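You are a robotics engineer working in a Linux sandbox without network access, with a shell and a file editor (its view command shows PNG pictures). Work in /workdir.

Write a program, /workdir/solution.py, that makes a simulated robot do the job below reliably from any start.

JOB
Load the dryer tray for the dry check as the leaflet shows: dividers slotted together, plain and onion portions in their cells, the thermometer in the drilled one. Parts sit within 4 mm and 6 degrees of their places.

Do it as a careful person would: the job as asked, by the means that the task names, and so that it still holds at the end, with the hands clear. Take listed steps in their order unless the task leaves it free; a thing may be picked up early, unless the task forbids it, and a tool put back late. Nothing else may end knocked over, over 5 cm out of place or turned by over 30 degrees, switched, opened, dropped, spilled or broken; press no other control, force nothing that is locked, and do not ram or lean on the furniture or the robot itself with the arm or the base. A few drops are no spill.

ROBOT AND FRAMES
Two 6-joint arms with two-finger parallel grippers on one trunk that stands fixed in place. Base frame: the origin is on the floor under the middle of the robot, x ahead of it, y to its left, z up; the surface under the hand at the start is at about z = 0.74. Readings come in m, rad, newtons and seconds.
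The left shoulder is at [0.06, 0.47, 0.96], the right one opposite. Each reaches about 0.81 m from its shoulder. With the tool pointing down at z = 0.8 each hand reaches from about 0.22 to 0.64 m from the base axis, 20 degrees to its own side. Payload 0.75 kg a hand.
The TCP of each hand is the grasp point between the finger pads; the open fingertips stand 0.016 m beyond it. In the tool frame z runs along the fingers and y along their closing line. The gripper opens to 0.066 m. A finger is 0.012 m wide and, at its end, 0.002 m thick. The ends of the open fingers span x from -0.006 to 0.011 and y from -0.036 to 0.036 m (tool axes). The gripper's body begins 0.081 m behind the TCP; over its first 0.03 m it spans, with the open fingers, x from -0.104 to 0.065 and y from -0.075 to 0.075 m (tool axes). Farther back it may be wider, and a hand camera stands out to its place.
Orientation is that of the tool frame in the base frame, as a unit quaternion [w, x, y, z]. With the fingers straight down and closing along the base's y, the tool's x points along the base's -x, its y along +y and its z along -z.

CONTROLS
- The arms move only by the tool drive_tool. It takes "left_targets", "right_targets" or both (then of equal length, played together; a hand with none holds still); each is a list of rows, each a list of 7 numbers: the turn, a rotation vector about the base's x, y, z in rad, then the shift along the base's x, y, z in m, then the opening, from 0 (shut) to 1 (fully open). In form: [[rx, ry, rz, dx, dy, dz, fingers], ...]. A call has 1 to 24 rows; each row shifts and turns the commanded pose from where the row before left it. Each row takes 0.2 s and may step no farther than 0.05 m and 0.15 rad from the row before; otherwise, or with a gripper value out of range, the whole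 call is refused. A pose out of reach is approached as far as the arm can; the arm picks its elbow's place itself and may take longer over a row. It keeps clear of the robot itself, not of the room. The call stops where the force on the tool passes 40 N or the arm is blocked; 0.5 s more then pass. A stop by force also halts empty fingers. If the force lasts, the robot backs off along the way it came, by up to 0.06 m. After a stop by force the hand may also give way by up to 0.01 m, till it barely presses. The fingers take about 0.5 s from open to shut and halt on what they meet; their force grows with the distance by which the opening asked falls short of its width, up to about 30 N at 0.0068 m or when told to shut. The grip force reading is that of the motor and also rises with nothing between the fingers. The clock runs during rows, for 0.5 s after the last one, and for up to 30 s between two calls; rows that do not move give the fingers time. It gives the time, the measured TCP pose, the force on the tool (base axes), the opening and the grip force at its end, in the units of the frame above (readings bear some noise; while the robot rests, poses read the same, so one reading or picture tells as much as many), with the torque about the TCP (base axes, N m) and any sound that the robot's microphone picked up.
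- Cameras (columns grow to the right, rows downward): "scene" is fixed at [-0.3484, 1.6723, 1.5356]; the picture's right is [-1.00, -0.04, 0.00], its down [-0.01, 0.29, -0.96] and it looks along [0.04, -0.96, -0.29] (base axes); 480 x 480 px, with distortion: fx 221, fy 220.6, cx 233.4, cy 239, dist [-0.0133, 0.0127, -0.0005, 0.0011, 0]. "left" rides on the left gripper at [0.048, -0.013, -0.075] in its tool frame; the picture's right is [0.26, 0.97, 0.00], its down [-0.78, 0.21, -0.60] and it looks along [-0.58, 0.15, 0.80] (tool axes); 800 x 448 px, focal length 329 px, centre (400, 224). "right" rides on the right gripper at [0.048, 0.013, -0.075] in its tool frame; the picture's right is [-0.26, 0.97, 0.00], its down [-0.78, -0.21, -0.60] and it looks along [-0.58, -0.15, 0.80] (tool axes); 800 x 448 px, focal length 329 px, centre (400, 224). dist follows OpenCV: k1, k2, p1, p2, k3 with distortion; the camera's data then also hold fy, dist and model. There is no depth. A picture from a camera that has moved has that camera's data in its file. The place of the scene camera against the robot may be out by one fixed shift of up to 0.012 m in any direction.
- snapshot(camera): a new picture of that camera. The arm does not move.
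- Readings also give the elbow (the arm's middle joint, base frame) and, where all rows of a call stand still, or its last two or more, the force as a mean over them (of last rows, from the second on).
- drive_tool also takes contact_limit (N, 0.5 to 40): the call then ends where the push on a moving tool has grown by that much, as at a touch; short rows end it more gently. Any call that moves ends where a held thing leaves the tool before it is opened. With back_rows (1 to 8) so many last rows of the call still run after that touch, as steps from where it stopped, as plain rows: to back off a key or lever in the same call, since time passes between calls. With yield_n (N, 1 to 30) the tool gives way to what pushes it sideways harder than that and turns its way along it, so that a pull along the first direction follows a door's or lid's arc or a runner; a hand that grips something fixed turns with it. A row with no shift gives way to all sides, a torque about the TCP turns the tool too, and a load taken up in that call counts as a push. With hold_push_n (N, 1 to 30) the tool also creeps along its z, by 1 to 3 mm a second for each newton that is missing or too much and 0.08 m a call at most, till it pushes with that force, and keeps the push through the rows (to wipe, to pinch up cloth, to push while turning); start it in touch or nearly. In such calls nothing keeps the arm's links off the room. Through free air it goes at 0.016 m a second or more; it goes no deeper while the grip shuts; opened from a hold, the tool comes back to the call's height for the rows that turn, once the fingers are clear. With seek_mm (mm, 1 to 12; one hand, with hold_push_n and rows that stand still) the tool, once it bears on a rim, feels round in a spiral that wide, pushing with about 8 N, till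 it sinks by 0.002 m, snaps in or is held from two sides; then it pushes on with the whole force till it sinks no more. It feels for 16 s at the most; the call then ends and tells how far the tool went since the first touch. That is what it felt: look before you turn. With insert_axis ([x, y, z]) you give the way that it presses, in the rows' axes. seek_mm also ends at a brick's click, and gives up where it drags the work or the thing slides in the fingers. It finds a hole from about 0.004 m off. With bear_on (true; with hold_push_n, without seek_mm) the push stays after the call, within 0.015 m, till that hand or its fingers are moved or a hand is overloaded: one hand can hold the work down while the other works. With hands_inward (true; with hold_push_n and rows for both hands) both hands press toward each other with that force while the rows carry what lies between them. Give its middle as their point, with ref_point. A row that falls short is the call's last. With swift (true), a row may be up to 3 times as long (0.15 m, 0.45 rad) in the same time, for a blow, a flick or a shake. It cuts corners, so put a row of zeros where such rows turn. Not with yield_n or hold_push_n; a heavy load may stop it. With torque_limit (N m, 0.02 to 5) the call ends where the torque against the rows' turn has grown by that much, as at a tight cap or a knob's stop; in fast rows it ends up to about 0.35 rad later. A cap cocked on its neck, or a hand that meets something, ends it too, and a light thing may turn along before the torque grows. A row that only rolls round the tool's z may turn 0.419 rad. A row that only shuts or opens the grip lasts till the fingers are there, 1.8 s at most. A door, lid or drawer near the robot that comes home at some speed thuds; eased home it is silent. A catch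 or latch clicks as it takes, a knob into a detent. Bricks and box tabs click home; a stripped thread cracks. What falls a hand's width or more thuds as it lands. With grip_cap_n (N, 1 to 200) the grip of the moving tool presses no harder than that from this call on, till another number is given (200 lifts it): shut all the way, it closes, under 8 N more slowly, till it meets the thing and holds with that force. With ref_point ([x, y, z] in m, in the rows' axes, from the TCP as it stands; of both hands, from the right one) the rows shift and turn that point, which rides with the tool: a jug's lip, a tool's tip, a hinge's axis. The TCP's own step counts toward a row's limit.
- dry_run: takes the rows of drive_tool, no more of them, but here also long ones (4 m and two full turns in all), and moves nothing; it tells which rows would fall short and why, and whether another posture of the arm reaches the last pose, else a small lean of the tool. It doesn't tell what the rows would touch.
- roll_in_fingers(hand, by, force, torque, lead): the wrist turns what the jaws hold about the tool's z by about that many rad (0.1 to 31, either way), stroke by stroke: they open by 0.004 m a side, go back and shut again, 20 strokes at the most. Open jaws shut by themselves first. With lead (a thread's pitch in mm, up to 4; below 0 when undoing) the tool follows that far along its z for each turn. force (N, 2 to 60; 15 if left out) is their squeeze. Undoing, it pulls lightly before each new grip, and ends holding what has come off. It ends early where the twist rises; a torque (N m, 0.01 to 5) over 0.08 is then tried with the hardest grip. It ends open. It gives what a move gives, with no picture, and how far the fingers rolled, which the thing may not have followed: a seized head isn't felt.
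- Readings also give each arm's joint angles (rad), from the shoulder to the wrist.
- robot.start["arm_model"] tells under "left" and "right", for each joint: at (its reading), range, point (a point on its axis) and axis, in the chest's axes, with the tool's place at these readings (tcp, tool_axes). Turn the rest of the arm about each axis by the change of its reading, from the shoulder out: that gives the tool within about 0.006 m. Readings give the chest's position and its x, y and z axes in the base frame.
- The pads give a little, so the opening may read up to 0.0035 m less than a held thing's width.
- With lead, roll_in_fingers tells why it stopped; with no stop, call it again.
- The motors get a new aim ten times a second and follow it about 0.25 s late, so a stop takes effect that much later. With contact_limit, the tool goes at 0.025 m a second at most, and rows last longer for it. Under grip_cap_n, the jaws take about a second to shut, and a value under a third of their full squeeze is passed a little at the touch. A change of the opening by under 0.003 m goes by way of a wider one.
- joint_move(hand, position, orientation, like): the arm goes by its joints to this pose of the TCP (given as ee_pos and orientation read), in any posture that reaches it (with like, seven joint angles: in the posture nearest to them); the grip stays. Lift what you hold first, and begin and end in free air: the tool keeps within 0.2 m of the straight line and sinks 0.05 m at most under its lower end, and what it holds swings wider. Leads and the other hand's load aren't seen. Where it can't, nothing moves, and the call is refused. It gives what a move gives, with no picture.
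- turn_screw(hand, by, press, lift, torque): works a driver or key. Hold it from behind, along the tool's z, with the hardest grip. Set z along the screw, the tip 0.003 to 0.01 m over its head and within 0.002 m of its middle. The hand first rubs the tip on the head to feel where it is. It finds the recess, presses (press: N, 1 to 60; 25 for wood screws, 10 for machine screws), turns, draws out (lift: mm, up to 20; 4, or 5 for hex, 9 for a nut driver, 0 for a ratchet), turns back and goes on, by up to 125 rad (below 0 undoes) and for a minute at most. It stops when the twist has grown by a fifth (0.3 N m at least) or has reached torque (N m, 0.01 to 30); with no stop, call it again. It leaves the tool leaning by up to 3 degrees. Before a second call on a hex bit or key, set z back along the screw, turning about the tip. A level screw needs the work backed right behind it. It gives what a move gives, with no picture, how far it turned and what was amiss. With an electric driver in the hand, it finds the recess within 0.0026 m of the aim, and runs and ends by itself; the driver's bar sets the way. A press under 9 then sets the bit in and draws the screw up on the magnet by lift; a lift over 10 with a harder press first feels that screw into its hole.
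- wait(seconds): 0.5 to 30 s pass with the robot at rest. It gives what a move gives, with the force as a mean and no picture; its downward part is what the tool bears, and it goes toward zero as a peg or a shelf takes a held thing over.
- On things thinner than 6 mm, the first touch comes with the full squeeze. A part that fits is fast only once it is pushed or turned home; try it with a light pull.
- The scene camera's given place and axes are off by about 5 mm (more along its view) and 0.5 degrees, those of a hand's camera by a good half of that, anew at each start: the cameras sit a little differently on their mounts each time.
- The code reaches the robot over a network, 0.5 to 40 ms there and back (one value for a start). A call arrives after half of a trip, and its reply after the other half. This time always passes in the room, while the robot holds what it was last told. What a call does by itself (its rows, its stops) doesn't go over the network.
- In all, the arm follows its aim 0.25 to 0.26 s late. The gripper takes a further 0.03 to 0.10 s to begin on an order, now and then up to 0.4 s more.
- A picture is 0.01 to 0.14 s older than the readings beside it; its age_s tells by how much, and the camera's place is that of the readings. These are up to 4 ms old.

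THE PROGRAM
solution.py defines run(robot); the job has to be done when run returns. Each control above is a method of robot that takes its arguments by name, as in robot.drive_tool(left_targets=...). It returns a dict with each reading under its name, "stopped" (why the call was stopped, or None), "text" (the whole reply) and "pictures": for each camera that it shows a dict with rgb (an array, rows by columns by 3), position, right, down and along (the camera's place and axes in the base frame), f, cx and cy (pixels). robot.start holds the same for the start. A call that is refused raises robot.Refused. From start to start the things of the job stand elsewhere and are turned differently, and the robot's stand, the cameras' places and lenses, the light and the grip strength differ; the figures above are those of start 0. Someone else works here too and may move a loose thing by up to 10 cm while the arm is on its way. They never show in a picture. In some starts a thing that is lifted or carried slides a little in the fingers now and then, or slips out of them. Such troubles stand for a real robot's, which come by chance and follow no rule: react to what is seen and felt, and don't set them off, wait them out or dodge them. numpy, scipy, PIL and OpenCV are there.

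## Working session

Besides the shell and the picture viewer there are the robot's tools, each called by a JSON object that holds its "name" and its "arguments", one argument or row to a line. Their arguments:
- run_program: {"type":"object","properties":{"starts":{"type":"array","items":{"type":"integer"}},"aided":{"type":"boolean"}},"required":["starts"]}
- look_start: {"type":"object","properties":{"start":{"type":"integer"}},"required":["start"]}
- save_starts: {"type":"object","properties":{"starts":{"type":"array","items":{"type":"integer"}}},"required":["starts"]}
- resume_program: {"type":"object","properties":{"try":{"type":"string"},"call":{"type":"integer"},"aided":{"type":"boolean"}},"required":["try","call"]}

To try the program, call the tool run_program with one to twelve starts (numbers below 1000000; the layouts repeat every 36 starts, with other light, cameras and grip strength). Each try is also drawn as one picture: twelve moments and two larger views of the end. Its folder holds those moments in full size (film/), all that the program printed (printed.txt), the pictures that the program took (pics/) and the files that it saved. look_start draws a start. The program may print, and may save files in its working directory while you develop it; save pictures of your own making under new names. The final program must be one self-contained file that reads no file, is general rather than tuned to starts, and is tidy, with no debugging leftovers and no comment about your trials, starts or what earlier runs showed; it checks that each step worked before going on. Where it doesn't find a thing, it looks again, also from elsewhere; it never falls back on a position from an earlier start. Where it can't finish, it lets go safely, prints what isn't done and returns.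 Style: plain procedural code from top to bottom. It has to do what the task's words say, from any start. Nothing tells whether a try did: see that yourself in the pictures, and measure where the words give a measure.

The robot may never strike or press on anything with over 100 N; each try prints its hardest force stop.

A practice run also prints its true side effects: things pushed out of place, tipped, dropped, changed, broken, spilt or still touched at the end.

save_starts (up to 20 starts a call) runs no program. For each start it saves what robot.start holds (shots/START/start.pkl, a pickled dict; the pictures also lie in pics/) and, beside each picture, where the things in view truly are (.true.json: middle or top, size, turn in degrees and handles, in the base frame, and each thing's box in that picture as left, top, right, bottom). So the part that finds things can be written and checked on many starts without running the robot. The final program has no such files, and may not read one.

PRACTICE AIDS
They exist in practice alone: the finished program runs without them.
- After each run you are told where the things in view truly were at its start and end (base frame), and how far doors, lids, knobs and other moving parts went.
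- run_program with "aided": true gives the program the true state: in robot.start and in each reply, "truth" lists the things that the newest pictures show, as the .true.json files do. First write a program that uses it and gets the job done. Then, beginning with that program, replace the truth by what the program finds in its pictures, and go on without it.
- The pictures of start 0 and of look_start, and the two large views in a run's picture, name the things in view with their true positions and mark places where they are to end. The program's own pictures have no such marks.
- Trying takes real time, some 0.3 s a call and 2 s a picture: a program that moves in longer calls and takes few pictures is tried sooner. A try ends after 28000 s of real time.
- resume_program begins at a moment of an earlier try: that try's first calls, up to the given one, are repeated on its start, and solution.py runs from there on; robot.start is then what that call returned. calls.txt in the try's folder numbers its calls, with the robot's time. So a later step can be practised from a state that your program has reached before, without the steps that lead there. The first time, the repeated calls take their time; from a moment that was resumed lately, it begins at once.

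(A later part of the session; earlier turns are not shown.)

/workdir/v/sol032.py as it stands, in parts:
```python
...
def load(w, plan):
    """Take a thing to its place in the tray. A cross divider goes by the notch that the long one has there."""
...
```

```bash
cd /workdir && cat src/k_job.py src/m_run.py src/z_dev.py src/t_job.py
```

```text
# ------------------------------------------------------------------ loading the tray

def cells(*spots):
    """Places for portions in the tray's frame, whose x runs to the robot's right and whose y away from it."""
    return [shift(column * PITCH, row * 0.0468, 0.0035) for column, row in spots]


STEPS = {"long": [shift(z=0.0005)],
         "cross": [flat(x, 0, 0.0005, np.pi / 2) for x in NOTCHES[[2, 1, 3, 0]]],
         "plain": cells((-1, 1), (-1, -1), (-2, 1), (-2, -1)),
         "onion": cells((0, 1), (0, -1), (1, 1), (1, -1), (2, 1)),
         "drilled": cells((2, -1))}
AIMED, ALLOWED = {"long": 0.0018, "cross": 0.0026, "plain": 0.0026, "onion": 0.0026, "drilled": 0.002}, 0.0037
PORTIONS = ("plain", "onion", "drilled")
NEAREST_TRAY, EASY, HARD, MOST_HANDLING = 0.44, 3.0, 5.0, 6
SEATED, LET_SINK = 0.030, 0.004


def lies_at(thing, pose, tolerance=None):
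    """Whether a thing lies at a pose, either way round."""
    local, tolerance = inverse(pose) @ thing.pose, tolerance or thing.tolerance
    angle = np.arccos(min(abs(local[0, 0]), 1))
    return (np.linalg.norm(local[:3, 3]) < tolerance and local[2, 2] > 0.995
            and angle < tolerance / (0.15 if thing.name == "long" else 0.045))


def open_places(w, sort):
    """The places for a sort of thing that are not filled, and the things of that sort that are in none."""
    goals = [w.tray.pose @ place for place in STEPS[sort]]
    things = [thing for thing in w.things if thing.sort == sort]
    return ([goal for goal in goals if not any(lies_at(thing, goal) for thing in things)],
            [thing for thing in things if not any(lies_at(thing, goal) for goal in goals)])


def next_step(w):
    """The sort of thing in the leaflet's first step that is not done."""
    return next((sort for sort in STEPS if open_places(w, sort)[0]), None)


def free_way(w, direction):
    """How far the tray can slide toward the robot (-1) or away from it (1), and the thing that stops it."""
    stops, half = [(np.inf, None)], w.tray.kind.size / 2
    for thing in w.things[2:]:
        along, across, _ = body_points(thing, inverse(w.tray.pose) @ thing.pose).T
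        if not thing.in_tray and max(along.min(), -along.max()) < half[0] + 0.006 and across.mean() * direction > 0:
            stops.append(((across * direction).min() - half[1] - 0.02, thing))
    return min(stops, key=lambda stop: stop[0])


def slide_tray(w, goal):
    w.subject = w.tray
    plan = plan_move(w, w.tray, w.tray.pose, goal)
    if plan is None:
        raise Trouble("the tray's rim is out of reach")
    slide(w, plan)


def free_spots(w, thing, near=None):
    """Level spots where a thing can be put: the nearest to a point first or, without one, beside the tray's way."""
    if thing.name == "long":
        return [w.tray.pose @ shift(0, y, 0.0005) for y in (-0.04, -0.06)]
    around = obstacles(surroundings(w) + boxes_of(other for other in w.things[1:] if other is not thing))
    spots, full_turn = [], 2 * np.pi if thing.name == "thermometer" else np.pi
    for x, y, yaw in itertools.product(np.arange(-0.15, 0.16, 0.025), np.arange(-0.545, 0.55, 0.025),
                                       np.arange(0, full_turn, np.pi / 4)):
        pose = resting(w, thing.name, *(w.board.pose[:2, 3] + (x, y)), yaw)
        level = pose[2, 2] > 0.9999
        if thing.name == "thermometer":
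            pose = pose @ frame(thing.pose[:3, :3], (0, 0, dial_height(np.arccos(thing.pose[2, 2])) - STEM_END))
        points = body_points(thing, pose)
        aside = near is not None or np.abs(points[:, 1] - w.tray.pose[1, 3]).min() > 0.275
        if level and aside and clearance(around, points) > 0.015:
            spots.append(pose)
    return sorted(spots, key=lambda pose: np.linalg.norm(pose[:2, 3] - (thing.pose[:2, 3] if near is None else near)))


def move_on(w, thing, spots, leads_on=lambda spot: True):
    """Carry a thing to the first of these spots that it can be taken to and that leads on. Returns whether one does."""
    if thing.handled > MOST_HANDLING or not plan_move(w, thing, thing.pose):
        return False
    for limit, spot in itertools.product((EASY, 25), spots[:60]):
        plan = plan_move(w, thing, thing.pose, spot, limit)
        if plan and leads_on(spot):
            w.subject = thing
            carry(w, plan, w.tray if over_tray(w, *spot[:2, 3]) else w.board)
            return True
    return False


def put_aside(w, thing):
    if not move_on(w, thing, free_spots(w, thing)):
        raise Trouble(f"the {thing.name} is in the way")


def load(w, plan):
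    """Take a thing to its place in the tray. A cross divider goes by the notch that the long one has there."""
    thing = w.subject = plan.thing
    long = next(other for other in w.things if other.name == "long")
    if thing.in_tray and abs(thing.pose[2, 3] - plan.end[2, 3]) < 0.002 and lies_at(thing, plan.end, 0.015):
        start = inverse(w.tray.pose) @ thing.pose
        slide(w, plan)
        for other in w.things:
            if thing is long and other.name == "cross" and other.in_tray:
                moved = long.pose @ inverse(w.tray.pose @ start) @ other.pose
                other.pose = resting(w, "cross", *moved[:2, 3], yaw_of(moved))
                other.inspected, other.tolerance = False, ROUGHLY
    elif thing.name == "cross":
        level = w.tray.pose @ about(2, np.pi * (long.pose[:3, 0] @ w.tray.pose[:3, 0] < 0)) @ STEPS["long"][0]
        plan.end = long.pose @ inverse(level) @ plan.end
        carry(w, plan, long)
    else:
        carry(w, plan, w.tray)


def inspect(w):
    """Measure all that lies in the tray. What was set down since the last time has to lie close to its place,
    but dividers are left alone within the job's limits once portions lie between them."""
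    w.subject = None
    views = survey(w, 0)
    take_stock(w, views)
    filled = any(thing.name == "portion" and thing.in_tray for thing in w.things)
    for thing in w.things:
        if thing.sort in AIMED:
            fresh = thing.tolerance == ROUGHLY and (thing.name == "portion" or not filled)
            thing.tolerance = min(AIMED[thing.sort] + 0.0003 * thing.handled, ALLOWED) if fresh else ALLOWED
        thing.inspected = True
    note(w, "inspect", views)


def bring_nearer(w, things, goal):
    """Put one of the things where a hand can take it on to the goal, or turn one that no hand can grip."""
    empty = [cell for sort in PORTIONS if things[0].name == "portion" for cell in open_places(w, sort)[0]]
    for thing in things:
        if move_on(w, thing, empty + free_spots(w, thing), lambda spot: plan_move(w, thing, spot, goal)):
            return
    for thing in things:
        push = thing.name == "portion" and not thing.in_tray and plan_push(w, thing)
        if push:
            w.subject = thing
            push_round(w, push)
            return
    w.subject = min(things, key=lambda thing: thing.seen)
    raise Trouble(f"no {things[0].sort} one can be brought to its place")


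def advance(w, sort):
    """Bring one thing to its place or, failing that, do something that makes it possible."""
    goals, things = open_places(w, sort)
    if not things:
        raise Trouble(f"no {sort} one is left")
    strays = [thing for thing in things if thing.in_tray]
    goal = goals[0]
    if strays:
        things = strays[:1]
        goal = next((goal for goal in goals if lies_at(things[0], goal, 0.03)), goal)
    plans = [plan_move(w, thing, thing.pose, goal) for thing in things]
    plan = min(filter(None, plans), key=lambda plan: plan.cost - 10 * plan.thing.pose[0, 3], default=None)
    gap, blocker = free_way(w, -1)
    wanted = w.tray.pose[0, 3] - NEAREST_TRAY
    note(w, "plan", sort, plan, gap, wanted)
    cost = plan.cost if plan else np.inf
    if cost > EASY and min(gap, wanted) > 0.02:
        slide_tray(w, shift(-min(gap, wanted)) @ w.tray.pose)
    elif cost > HARD and wanted > 0.02 and blocker.name == "portion" and move_on(w, blocker, free_spots(w, blocker)):
        return
    elif plan:
        load(w, plan)
    elif not (wanted > 0.02 and move_on(w, blocker, free_spots(w, blocker))):
        bring_nearer(w, things, goal)


def stand_thermometer(w):
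    """Bring the thermometer a step nearer to standing in the drilled portion, or see that it does."""
    drilled, thing, w.subject = the(w, "drilled"), the(w, "thermometer"), None
    goal = shift(*place_of(drilled.pose, (0, 0, SEATED)))
    if thing and np.linalg.norm(thing.pose[:3, 3] - goal[:3, 3]) < 0.03:
        refit(w, look_around(w, goal[:3, 3], 1.0, 0.17), thing, PLACED)
        note(w, "found", thing, step_between(goal, thing.pose))
        if thing.seen > 0.28:
            w.finished = np.linalg.norm(thing.pose[:3, 3] - goal[:3, 3]) < 0.0065 and thing.pose[2, 2] > 0.98
            if w.finished:
                return
            upright = nudged(thing.pose, np.r_[goal[:3, 3] - thing.pose[:3, 3], np.cross(thing.pose[:3, 2], UP)])
            plan = plan_entry(w, thing, shift(z=LET_SINK) @ upright)
            drilled.inspected = False
            carry(w, plan, drilled)
            return
    thing = seek_thermometer(w)
    offer, entry = plan_offer(w, thing, thing.pose), plan_entry(w, thing, shift(z=LET_SINK) @ goal)
    note(w, "offer", offer and offer.cost, entry and entry.cost)
    if offer:
        drilled.inspected = False
        carry(w, offer, drilled, entry)
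    elif not move_on(w, thing, free_spots(w, thing, (w.tray.pose[0, 3] - 0.18, np.clip(thing.pose[1, 3], 0, 0.35))),
                     lambda spot: plan_offer(w, thing, spot)):
        raise Trouble("the thermometer is out of reach")


def recover(w):
    """After a trouble: let go, and find the thing again that was being handled."""
    withdraw(w)
    thing, w.subject, w.troubled, w.finished = w.subject, None, False, False
    if thing is None or thing.name == "thermometer":
        return
    if thing is w.tray:
        w.surveys += 1
        views = survey(w, w.surveys)
        refit(w, views, w.tray, LYING, (0.015, 0.008, 0.004, 0.002, 0.001))
        if w.tray.seen < 0.45:
            move_to(w, w.tray, find_tray(w, views).pose)
            refit(w, views, w.tray, LYING, (0.015, 0.008, 0.004, 0.002, 0.001))
        take_stock(w, views)
    else:
        find_again(w, thing)


# ------------------------------------------------------------------ the job

MOST_STEPS, MOST_TROUBLES = 120, 16


def get_bearings(w):
    """Survey the table, calibrate the arms, and find the things."""
    views = survey(w, w.surveys)
    w.surveys += 1
    calibrate(w, views)
    take_stock(w, views)
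    w.home = w.tray.pose
    find_again(w)
    find_thermometer(w, odd_spots(w, views, 3))


def tray_astray(w):
    """Whether the tray stands off the place where it was found; the more tries, the more is let pass."""
    corners = CORNERS * w.tray.kind.size
    return np.abs(place_of(w.tray.pose, corners) - place_of(w.home, corners))[:, :2].max() > 0.001 * (1 + w.returns)


def return_tray(w):
    gap, blocker = free_way(w, 1)
    if blocker and gap + 0.015 < w.home[0, 3] - w.tray.pose[0, 3]:
        put_aside(w, blocker)
    else:
        w.returns += 1
        slide_tray(w, w.home)


def work(w):
    """Do the next thing that the job needs."""
    if w.troubled:
        return recover(w)
    if w.home is None:
        return get_bearings(w)
    if missing(w):
        return find_again(w)
    sort = next_step(w)
    unchecked = {thing.name for thing in w.things if thing.name in COUNTS and thing.in_tray and not thing.inspected}
    if unchecked and sort is None or unchecked - {"portion"} and sort not in COUNTS:
        return inspect(w)
    if sort:
        return advance(w, sort)
    if tray_astray(w):
        return return_tray(w)
    return stand_thermometer(w)


def left_undone(w):
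    if w.home is None:
        return ["everything, as the tray was not found"]
    undone = [f"{len(open_places(w, sort)[0])} {sort} {'divider' if sort in COUNTS else 'portion'}(s) not in place"
              for sort in STEPS if open_places(w, sort)[0]]
    return undone + ["the tray not back in its place"] * bool(tray_astray(w)) + ["the thermometer not seen standing in its hole"]


def run(robot):
    w = SimpleNamespace(robot=robot, arms={hand: new_arm(hand, robot.start) for hand in HANDS}, things=[], home=None,
                        subject=None, surveys=0, returns=0, troubled=False, finished=False)
    if RESUME:  # dev
        w = resume(robot, RESUME)  # dev
    troubles = 0
    for _ in range(MOST_STEPS):
        checkpoint(w)  # dev
        try:
            work(w)
        except (Trouble, robot.Refused) as trouble:
            print("Trouble:", trouble)
            note(w, "TROUBLE", str(trouble))
            w.troubled, troubles = True, troubles + 1
        if w.finished or troubles >= MOST_TROUBLES:
            break
    try:
        withdraw(w)
        if not w.finished and w.home is not None and tray_astray(w):
            return_tray(w)
        park_others(w, [])
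        go_to(w, {hand: shift(y=-0.28 * arm.side, z=0.04) @ parking(arm) for hand, arm in w.arms.items()})
    except (Trouble, robot.Refused) as trouble:
        print("The hands are not parked:", trouble)
    print("The tray is loaded." if w.finished else "Not done: " + "; ".join(left_undone(w)) + ".")


# ---- dev harness
import pickle as _pickle, time as _time, traceback as _tb
class Spy:
    def __init__(s,robot):
        s._r=robot; s.start=robot.start; s.Refused=robot.Refused; s.log=[('start',{},robot.start)]; s.t0=_time.time(); s.truth=robot.start.get('truth'); s.n=0; s.marks=0; s.last=robot.start; s.out=open('notes.txt','w')
    def __getattr__(s,name):
        f=getattr(s._r,name)
        def g(**kw):
            r=f(**kw); s.n+=1
            if 'left_ee_pos' in r: s.last=r
            if r.get('truth'): s.truth=r['truth']
            s.log.append((name,kw,{k:v for k,v in r.items() if k!='pictures'})); return r
        return g
    def save(s):
        _pickle.dump(s.log,open('log.pkl','wb')); print('calls',s.n,'pictures',sum(l[0]=='snapshot' for l in s.log),'real s',round(_time.time()-s.t0),'cpu',round(_time.process_time()))
np.set_printoptions(precision=1,suppress=True,linewidth=200)
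def mm(step): return ' '.join('%.1f'%v for v in np.r_[step[:3]*1000,np.degrees(step[3:])])
_NAMES={'long':'long','cross':'cross','portion':'portion','tray':'dryer tray','thermometer':'button thermom'}
def true_of(w,thing):
    T=[x for x in (w.robot.truth or []) if _NAMES[thing.name] in x['name']]
    x=min(T,key=lambda x:np.linalg.norm(np.array(x['centre'])-where(w,thing)[:3,3]),default=None)
    return x if x and np.linalg.norm(np.array(x['centre'])-where(w,thing)[:3,3])<0.11 else None
def desc(p):
    if p is None: return 'none'
    return ' '.join('%s lean%d off%d yaw%d'%(h,round(np.degrees(np.arcsin(np.clip(-g[2,0],-1,1)))),place_of(g,(0,0,.01))[0]*1000,np.degrees(yaw_of(p.end@g@about(1,np.pi)))) for h,g in p.grips.items())+' cost %.1f from %s'%(p.cost,mm(p.thing.pose[:3,3]))
def checkpoint(w):
    r,m=w.robot,getattr(w,'measured',None);w.robot=w.measured=None
    _pickle.dump(w,open('cp_%d.pkl'%r.n,'wb'));w.robot,w.measured=r,m
    print(r.n,'checkpoint',file=r.out,flush=True)
def resume(robot,path):
    w=_pickle.load(open(path,'rb'));w.robot=robot;robot.n=int(path.split('cp_')[1][:-4])
    for t in w.things: t.kind=KINDS[t.name]
    return w
def keep(w,tag,data):
    r,m=w.robot,getattr(w,'measured',None);w.robot=w.measured=None
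    _pickle.dump((w,data),open('k_%d_%s.pkl'%(r.n,tag),'wb'));w.robot,w.measured=r,m
def mark_thermo(w,view,P,name):
    cam=camera_in(view);pts,_,vis=thermometer_outline(cam[:3,3],P[None,:3,3],P[None,:3,2]);px=pixels_of(view.arm,cam,pts[0][vis[0]])[0]
    im=np.ascontiguousarray(view.rgb[:,:,::-1])
    for p in np.clip(px,-999,1999): cv2.circle(im,tuple(np.round(p*16).astype(int)),14,(0,0,255),-1,cv2.LINE_AA,4)
    im=np.ascontiguousarray(im[::-1,::-1]);cv2.putText(im,name[1:7],(5,20),0,0.7,(255,255,255),2);cv2.imwrite(name,im)
def note(w,what,thing=None,v=None,*more):
    R=w.robot;t=''
    if R is None or not hasattr(R,'out'): return
    if what=='plan': print(R.n,'== plan',thing,desc(v),'gap %.3f wanted %.3f'%more,file=R.out,flush=True);return
    if what=='inspect':
        keep(w,'inspect',(w.tray,[SimpleNamespace(**{**v.__dict__,'colours':None}) for v in thing],R.truth));print(R.n,'inspect tray-home',mm(step_between(w.home,w.tray.pose)),'%.2f'%w.tray.seen,file=R.out)
        tr=true_of(w,w.tray)
        for t in w.things:
            if t.in_tray and t.sort in STEPS:
                b=inverse(w.tray.pose)@t.pose;g=min(STEPS[t.sort],key=lambda g:np.linalg.norm(g[:3,3]-b[:3,3]));x=true_of(w,t);s=''
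                if x and tr and np.linalg.norm(np.array(x['centre'])-t.pose[:3,3])<.02: s='true '+mm((inverse(flat(*tr['centre'],np.radians(tr['yaw'])))@flat(*x['centre'],0))[:3,3]-g[:3,3])
                print('  ',t.sort,mm(g[:2,3]),'off',mm(b[:3,3]-g[:3,3]),'y%.1f'%((np.degrees(yaw_of(b)-yaw_of(g))+90)%180-90),'%.2f/%.2f'%(t.seen,t.ends_seen),'ok' if lies_at(t,w.tray.pose@g) else 'BAD',s,file=R.out,flush=True)
        return
    if what=='spot':
        keep(w,'spot',(w.tray,[SimpleNamespace(**{**x.__dict__,'colours':None}) for x in thing],R.truth));tr=[x for x in R.truth or [] if 'button' in x['name']]
        print(R.n,'spot',mm(v),'->',mm(more[0][:3,3]),'tilt %.0f'%np.degrees(np.arccos(more[0][2,2])),' '.join('%.2f/%.2f'%r[:2] for r in w.results),*[(x['centre'],x['tilt']) for x in tr],file=R.out,flush=True)
        for j,x in enumerate(thing): mark_thermo(w,x,more[0],f'm{R.n:04d}_{j}.jpg')
        return
    if getattr(thing,'name','')=='thermometer' and what=='placed': print(R.n,'placed thermo',mm(v),file=R.out,flush=True);return
    if getattr(thing,'name','')=='thermometer' and what in('before','held','placed','found'):
        vs=[f.view for f in w.measured];keep(w,what,(thing,[SimpleNamespace(**{**x.__dict__,'colours':None}) for x in vs],R.truth));P=where(w,thing)
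        for j,x in enumerate(vs): mark_thermo(w,x,P,f'm{R.n:04d}_{j}.jpg')
        print(R.n,what,'thermo','' if v is None else mm(v),'seen %.2f'%thing.seen,'at',mm(P[:3,3]),'tilt %.1f'%np.degrees(np.arccos(P[2,2])),*[(x['centre'],x['tilt']) for x in R.truth or [] if 'button' in x['name']],file=R.out,flush=True);return
    if not hasattr(thing,'name'): print(R.n,what,thing if thing is not None else '',v if v is not None else '',*more,file=R.out,flush=True);return
    if what in('before','held','placed','slid to','found'):
        if what!='found' or len(w.measured)<60: keep(w,what.split()[0],(thing,[SimpleNamespace(**{**v.__dict__,'colours':None}) for v in {id(f.view):f.view for f in w.measured}.values()],R.truth))
        ims={}
        for f in w.measured:
            im=ims.setdefault(id(f.view),np.ascontiguousarray(f.view.rgb[:,:,::-1]))
            for a,b,c in zip(f.pixels,f.normals*(f.gaps/f.scale)[:,None],f.clear): cv2.line(im,tuple(np.round(a*16).astype(int)),tuple(np.round((a+b*3*c)*16).astype(int)),(0,255,255) if c else (0,0,255),1,cv2.LINE_AA,4)
        for j,im in enumerate(list(ims.values())[:3]):
            im=np.ascontiguousarray(im[::-1,::-1]);cv2.putText(im,f'{R.n} {what} {thing.name}',(5,20),0,0.7,(255,255,255),2);cv2.imwrite(f'm{R.n:04d}_{j}.jpg',im)
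        t='seen %.2f/%.2f n%d'%(thing.seen,thing.ends_seen,thing.shown)
        if thing.name=='portion' and what in('before','found'): t+=' %s %.2f %.2f q%.0f'%(thing.sort,*getattr(thing,'features',(0,0)),thing.sighting)
        x,tr=true_of(w,thing),true_of(w,w.tray)
        if x and tr:
            a=inverse(flat(*tr['centre'],np.radians(tr['yaw'])))@flat(*x['centre'],np.radians(x['yaw']));b=inverse(w.tray.pose)@where(w,thing)
            if thing is w.tray: a=flat(*tr['centre'],np.radians(tr['yaw']));b=thing.pose
            t+=" | true %.0f %.0f %.0f y%.0f t%s est-true %s y%.1f"%(*a[:3,3]*1000,np.degrees(yaw_of(a)),x['tilt'],mm(b[:3,3]-a[:3,3]),(np.degrees(yaw_of(b)-yaw_of(a))+90)%180-90)
    if what in('shut',): t='w '+' '.join('%.1f'%(a.width*1000) for a in w.arms.values())
    print(R.n,what,thing.name,'' if v is None else mm(v),t,*['%.2f'%x for x in more],file=R.out,flush=True)
RESUME=None
_run=run
def run(robot):
    robot=Spy(robot)
    try: _run(robot)
    except Exception: _tb.print_exc()
    finally: robot.save()
```

```bash
cd /workdir && cat ed.py fin.py nt.sh mm.py | head -80; ls runs | tail -30; ls runs/032_start66 | head -30
```

```text
def sub(path,a,b,cnt=1):
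    path='/workdir/src/'+path if not path.startswith('/') else path
    s=open(path).read()
    assert a in s,(path,a)
    open(path,'w').write(s.replace(a,b) if cnt==0 else s.replace(a,b,cnt))
def fn(path,name,new):
    "replace a whole top-level def"
    import re
    path='/workdir/src/'+path
    s=open(path).read()
    m=re.search(r'^def '+name+r'\(.*?(?=^\S|\Z)',s,re.S|re.M)
    m=re.search(r'^def '+name+r'\([^\n]*\n(?:(?:[ \t][^\n]*)?\n)*',s,re.M)
    assert m,(path,name)
    open(path,'w').write(s[:m.start()]+(new.strip('\n')+'\n\n\n' if new.strip() else '')+s[m.end():])
# true errors at the last inspection
import glob,sys,numpy as np
for f in sorted(sum([glob.glob(f'runs/{a}*/notes.txt') for a in sys.argv[1:]],[])):
    L=open(f).read().split('\n');i=[k for k,l in enumerate(L) if ' inspect tray-home' in l]
    if not i: continue
    est=[];tr=[]
    for l in L[i[-1]+1:]:
        if not l.startswith('   '): break
        p=l.split();est.append((np.linalg.norm(np.array(p[4:6],float)),p[0]))
        if 'true' in p: tr.append((np.linalg.norm(np.array(p[-3:-1],float)),p[0]))
    print(f.split('/')[1],'inspections',len(i),'n',len(est),'est worst',*['%.1f %s'%x for x in sorted(est)[::-1][:2]],'| true worst',*['%.1f %s'%x for x in sorted(tr)[::-1][:3]],'| slides',sum(' slid ' in l and 'tray' not in l and 'slid to' not in l for l in L),'|',L[i[-1]].split('home')[1])
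#!/bin/sh
# compact notes
grep -v -E "checkpoint|aslant|level|^[0-9]+ (down|entry|shut|things)" runs/$1*/notes.txt | sed -e 's/ 0\.0/ 0/g; s/ -0\.0/ 0/g; s/est-true/e/; s/seen //; s/| true/|/' | cut -c1-140
import sys,cv2,numpy as np,glob
# mm.py run cols scale names...
run=glob.glob(f'runs/{sys.argv[1]}*')[0];cols=int(sys.argv[2]);sc=float(sys.argv[3]);ims=[]
for n in sys.argv[4:]:
    n,_,j=n.partition('_')
    for f in sorted(glob.glob(f'{run}/m{int(n):04d}_{j or "*"}.jpg')): ims.append(cv2.resize(cv2.imread(f),None,fx=sc,fy=sc,interpolation=cv2.INTER_AREA if sc<1 else cv2.INTER_CUBIC))
while len(ims)%cols: ims.append(np.zeros_like(ims[0]))
cv2.imwrite('v/m.png',np.vstack([np.hstack(ims[i:i+cols]) for i in range(0,len(ims),cols)]))
030_start54
030_start55
030_start56
030_start57
031_start14
031_start42
031_start51
031_start54
031_start55
031_start57
032_start58
032_start59
032_start60
032_start61
032_start62
032_start64
032_start65
032_start66
032_start67
032_start68
032_start69
032_start87
033_start67
034_start67
035_start67
036_start69
036_start87
037_start58
037_start64
037_start69
calls.txt
cp_0.pkl
cp_110.pkl
cp_135.pkl
cp_163.pkl
cp_194.pkl
cp_214.pkl
cp_232.pkl
cp_254.pkl
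cp_258.pkl
cp_268.pkl
cp_289.pkl
cp_307.pkl
cp_332.pkl
cp_351.pkl
cp_37.pkl
cp_370.pkl
cp_501.pkl
cp_510.pkl
cp_528.pkl
cp_548.pkl
cp_58.pkl
cp_580.pkl
cp_610.pkl
cp_625.pkl
cp_643.pkl
cp_657.pkl
cp_671.pkl
cp_701.pkl
cp_719.pkl
```

```bash
cd /workdir && cat > tt.py <<'E'
import sys,glob,pickle,numpy as np
for d in sorted(sum([glob.glob(f'runs/{a}*') for a in sys.argv[1:]],[])):
    try: L=pickle.load(open(d+'/log.pkl','rb'))
    except Exception: continue
    out=[];last=None
    for n,(name,kw,r) in enumerate(L):
        T=r.get('truth') or []
        b=[x for x in T if 'button' in x['name']]
        p=[x for x in T if 'drill' in x['name']]
        if b and name=='snapshot' and b[0]['centre'][2]<0.79 and b[0]['centre'][2]>0.77:
            out.append('%d:%s t%s'%(n,np.round(np.array(b[0]['centre'])*1000).astype(int).tolist(),b[0]['tilt']))
    print(d[5:],*out[-7:],sep='  ')
E
python tt.py 031 032 037 | cut -c1-260; python - <<'E'
import pickle
L=pickle.load(open('/workdir/runs/032_start66/log.pkl','rb'))
for x in [r for n,k,r in L if r.get('truth')][-1]['truth']: print({k:v for k,v in x.items() if k!='box'})
E
```

```text
031_start14  766:[586, -79, 775] t10  819:[585, -78, 775] t10  820:[585, -78, 775] t10  826:[585, -78, 775] t10  878:[583, -76, 775] t10  879:[583, -76, 775] t10  885:[583, -76, 775] t10
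031_start42  781:[581, -127, 775] t3  782:[581, -127, 775] t3  809:[581, -127, 775] t3  810:[581, -127, 775] t3  812:[581, -127, 775] t3  816:[581, -127, 775] t3
031_start51  1083:[582, -126, 775] t4  1095:[582, -126, 775] t4  1097:[582, -126, 775] t4  1098:[582, -126, 775] t4  1100:[582, -126, 775] t4
031_start54  711:[533, -126, 775] t5  712:[533, -126, 775] t5  739:[533, -126, 775] t5  740:[533, -126, 775] t5  742:[533, -126, 775] t5  746:[533, -126, 775] t5
031_start55  643:[483, -175, 775] t9  644:[483, -175, 775] t9  647:[483, -175, 775] t9  678:[483, -175, 775] t9  680:[483, -175, 775] t9
031_start57  558:[531, -226, 775] t5  573:[531, -226, 775] t5  575:[531, -226, 775] t5  576:[531, -226, 775] t5  579:[531, -226, 775] t5
032_start58  644:[483, -124, 775] t3  645:[483, -124, 775] t3
032_start59  559:[531, -228, 775] t9  560:[531, -228, 775] t9  562:[531, -228, 775] t9  584:[531, -228, 775] t9  586:[531, -228, 775] t9  587:[531, -228, 775] t9  590:[531, -228, 775] t9
032_start60  680:[533, -227, 775] t9
032_start61  534:[484, -227, 775] t6  536:[484, -227, 775] t6  558:[484, -227, 775] t6  560:[484, -227, 775] t6  564:[484, -227, 775] t6  566:[484, -227, 775] t6
032_start62  775:[535, -176, 775] t5  776:[535, -176, 775] t5
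032_start64
032_start65  625:[531, -127, 775] t9  626:[531, -127, 775] t9  630:[531, -127, 775] t9  632:[531, -127, 775] t9  654:[531, -127, 775] t9  656:[531, -127, 775] t9  660:[531, -127, 775] t9
032_start66  809:[484, -176, 775] t2  810:[484, -176, 775] t2  844:[484, -176, 775] t2  846:[484, -176, 775] t2
032_start67
032_start68  724:[482, -176, 775] t3  725:[482, -176, 775] t3  759:[482, -176, 775] t3
032_start69  818:[532, -231, 775] t3  819:[532, -231, 775] t3  825:[532, -231, 775] t3  849:[532, -231, 775] t3  850:[532, -231, 775] t3  853:[532, -231, 775] t3
032_start87
{'name': 'dryer tray', 'centre': [0.529, 0.021, 0.758], 'size': [0.52, 0.204, 0.021], 'yaw': -90.0, 'tilt': 0, 'foot_top_z': [0.748, 0.769]}
{'name': 'long divider', 'centre': [0.532, 0.022, 0.759], 'size': [0.498, 0.04, 0.016], 'yaw': -90.0, 'tilt': 0, 'foot_top_z': [0.751, 0.767]}
{'name': 'cross divider', 'centre': [0.53, 0.169, 0.759], 'size': [0.183, 0.016, 0.016], 'yaw': -180.0, 'tilt': 0, 'foot_top_z': [0.751, 0.767]}
{'name': 'cross divider', 'centre': [0.532, -0.126, 0.759], 'size': [0.183, 0.016, 0.016], 'yaw': 2.0, 'tilt': 0, 'foot_top_z': [0.751, 0.767]}
{'name': 'cross divider', 'centre': [0.531, -0.027, 0.759], 'size': [0.183, 0.016, 0.016], 'yaw': -180.0, 'tilt': 0, 'foot_top_z': [0.751, 0.767]}
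{'name': 'cross divider', 'centre': [0.531, 0.071, 0.759], 'size': [0.183, 0.016, 0.016], 'yaw': 0.0, 'tilt': 0, 'foot_top_z': [0.751, 0.767]}
{'name': 'plain beef portion', 'centre': [0.575, 0.218, 0.762], 'size': [0.09, 0.058, 0.022], 'yaw': -89.0, 'tilt': 0, 'foot_top_z': [0.751, 0.773]}
{'name': 'plain beef portion', 'centre': [0.483, 0.218, 0.762], 'size': [0.09, 0.058, 0.022], 'yaw': 90.0, 'tilt': 0, 'foot_top_z': [0.751, 0.773]}
{'name': 'plain beef portion', 'centre': [0.576, 0.121, 0.762], 'size': [0.09, 0.058, 0.022], 'yaw': 91.0, 'tilt': 0, 'foot_top_z': [0.751, 0.773]}
{'name': 'plain beef portion', 'centre': [0.483, 0.12, 0.762], 'size': [0.09, 0.058, 0.022], 'yaw': 91.0, 'tilt': 0, 'foot_top_z': [0.751, 0.773]}
{'name': 'onion beef portion', 'centre': [0.484, -0.079, 0.762], 'size': [0.09, 0.058, 0.022], 'yaw': 90.0, 'tilt': 0, 'foot_top_z': [0.751, 0.773]}
{'name': 'onion beef portion', 'centre': [0.579, -0.176, 0.762], 'size': [0.09, 0.058, 0.022], 'yaw': -90.0, 'tilt': 0, 'foot_top_z': [0.751, 0.773]}
{'name': 'onion beef portion', 'centre': [0.482, 0.019, 0.762], 'size': [0.09, 0.058, 0.022], 'yaw': 90.0, 'tilt': 0, 'foot_top_z': [0.751, 0.773]}
{'name': 'onion beef portion', 'centre': [0.576, -0.077, 0.762], 'size': [0.09, 0.058, 0.022], 'yaw': 90.0, 'tilt': 0, 'foot_top_z': [0.751, 0.773]}
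{'name': 'onion beef portion', 'centre': [0.576, 0.021, 0.762], 'size': [0.09, 0.058, 0.022], 'yaw': 90.0, 'tilt': 0, 'foot_top_z': [0.751, 0.773]}
{'name': 'drilled onion portion', 'centre': [0.485, -0.175, 0.762], 'size': [0.09, 0.058, 0.022], 'yaw': 90.0, 'tilt': 0, 'foot_top_z': [0.751, 0.773]}
```

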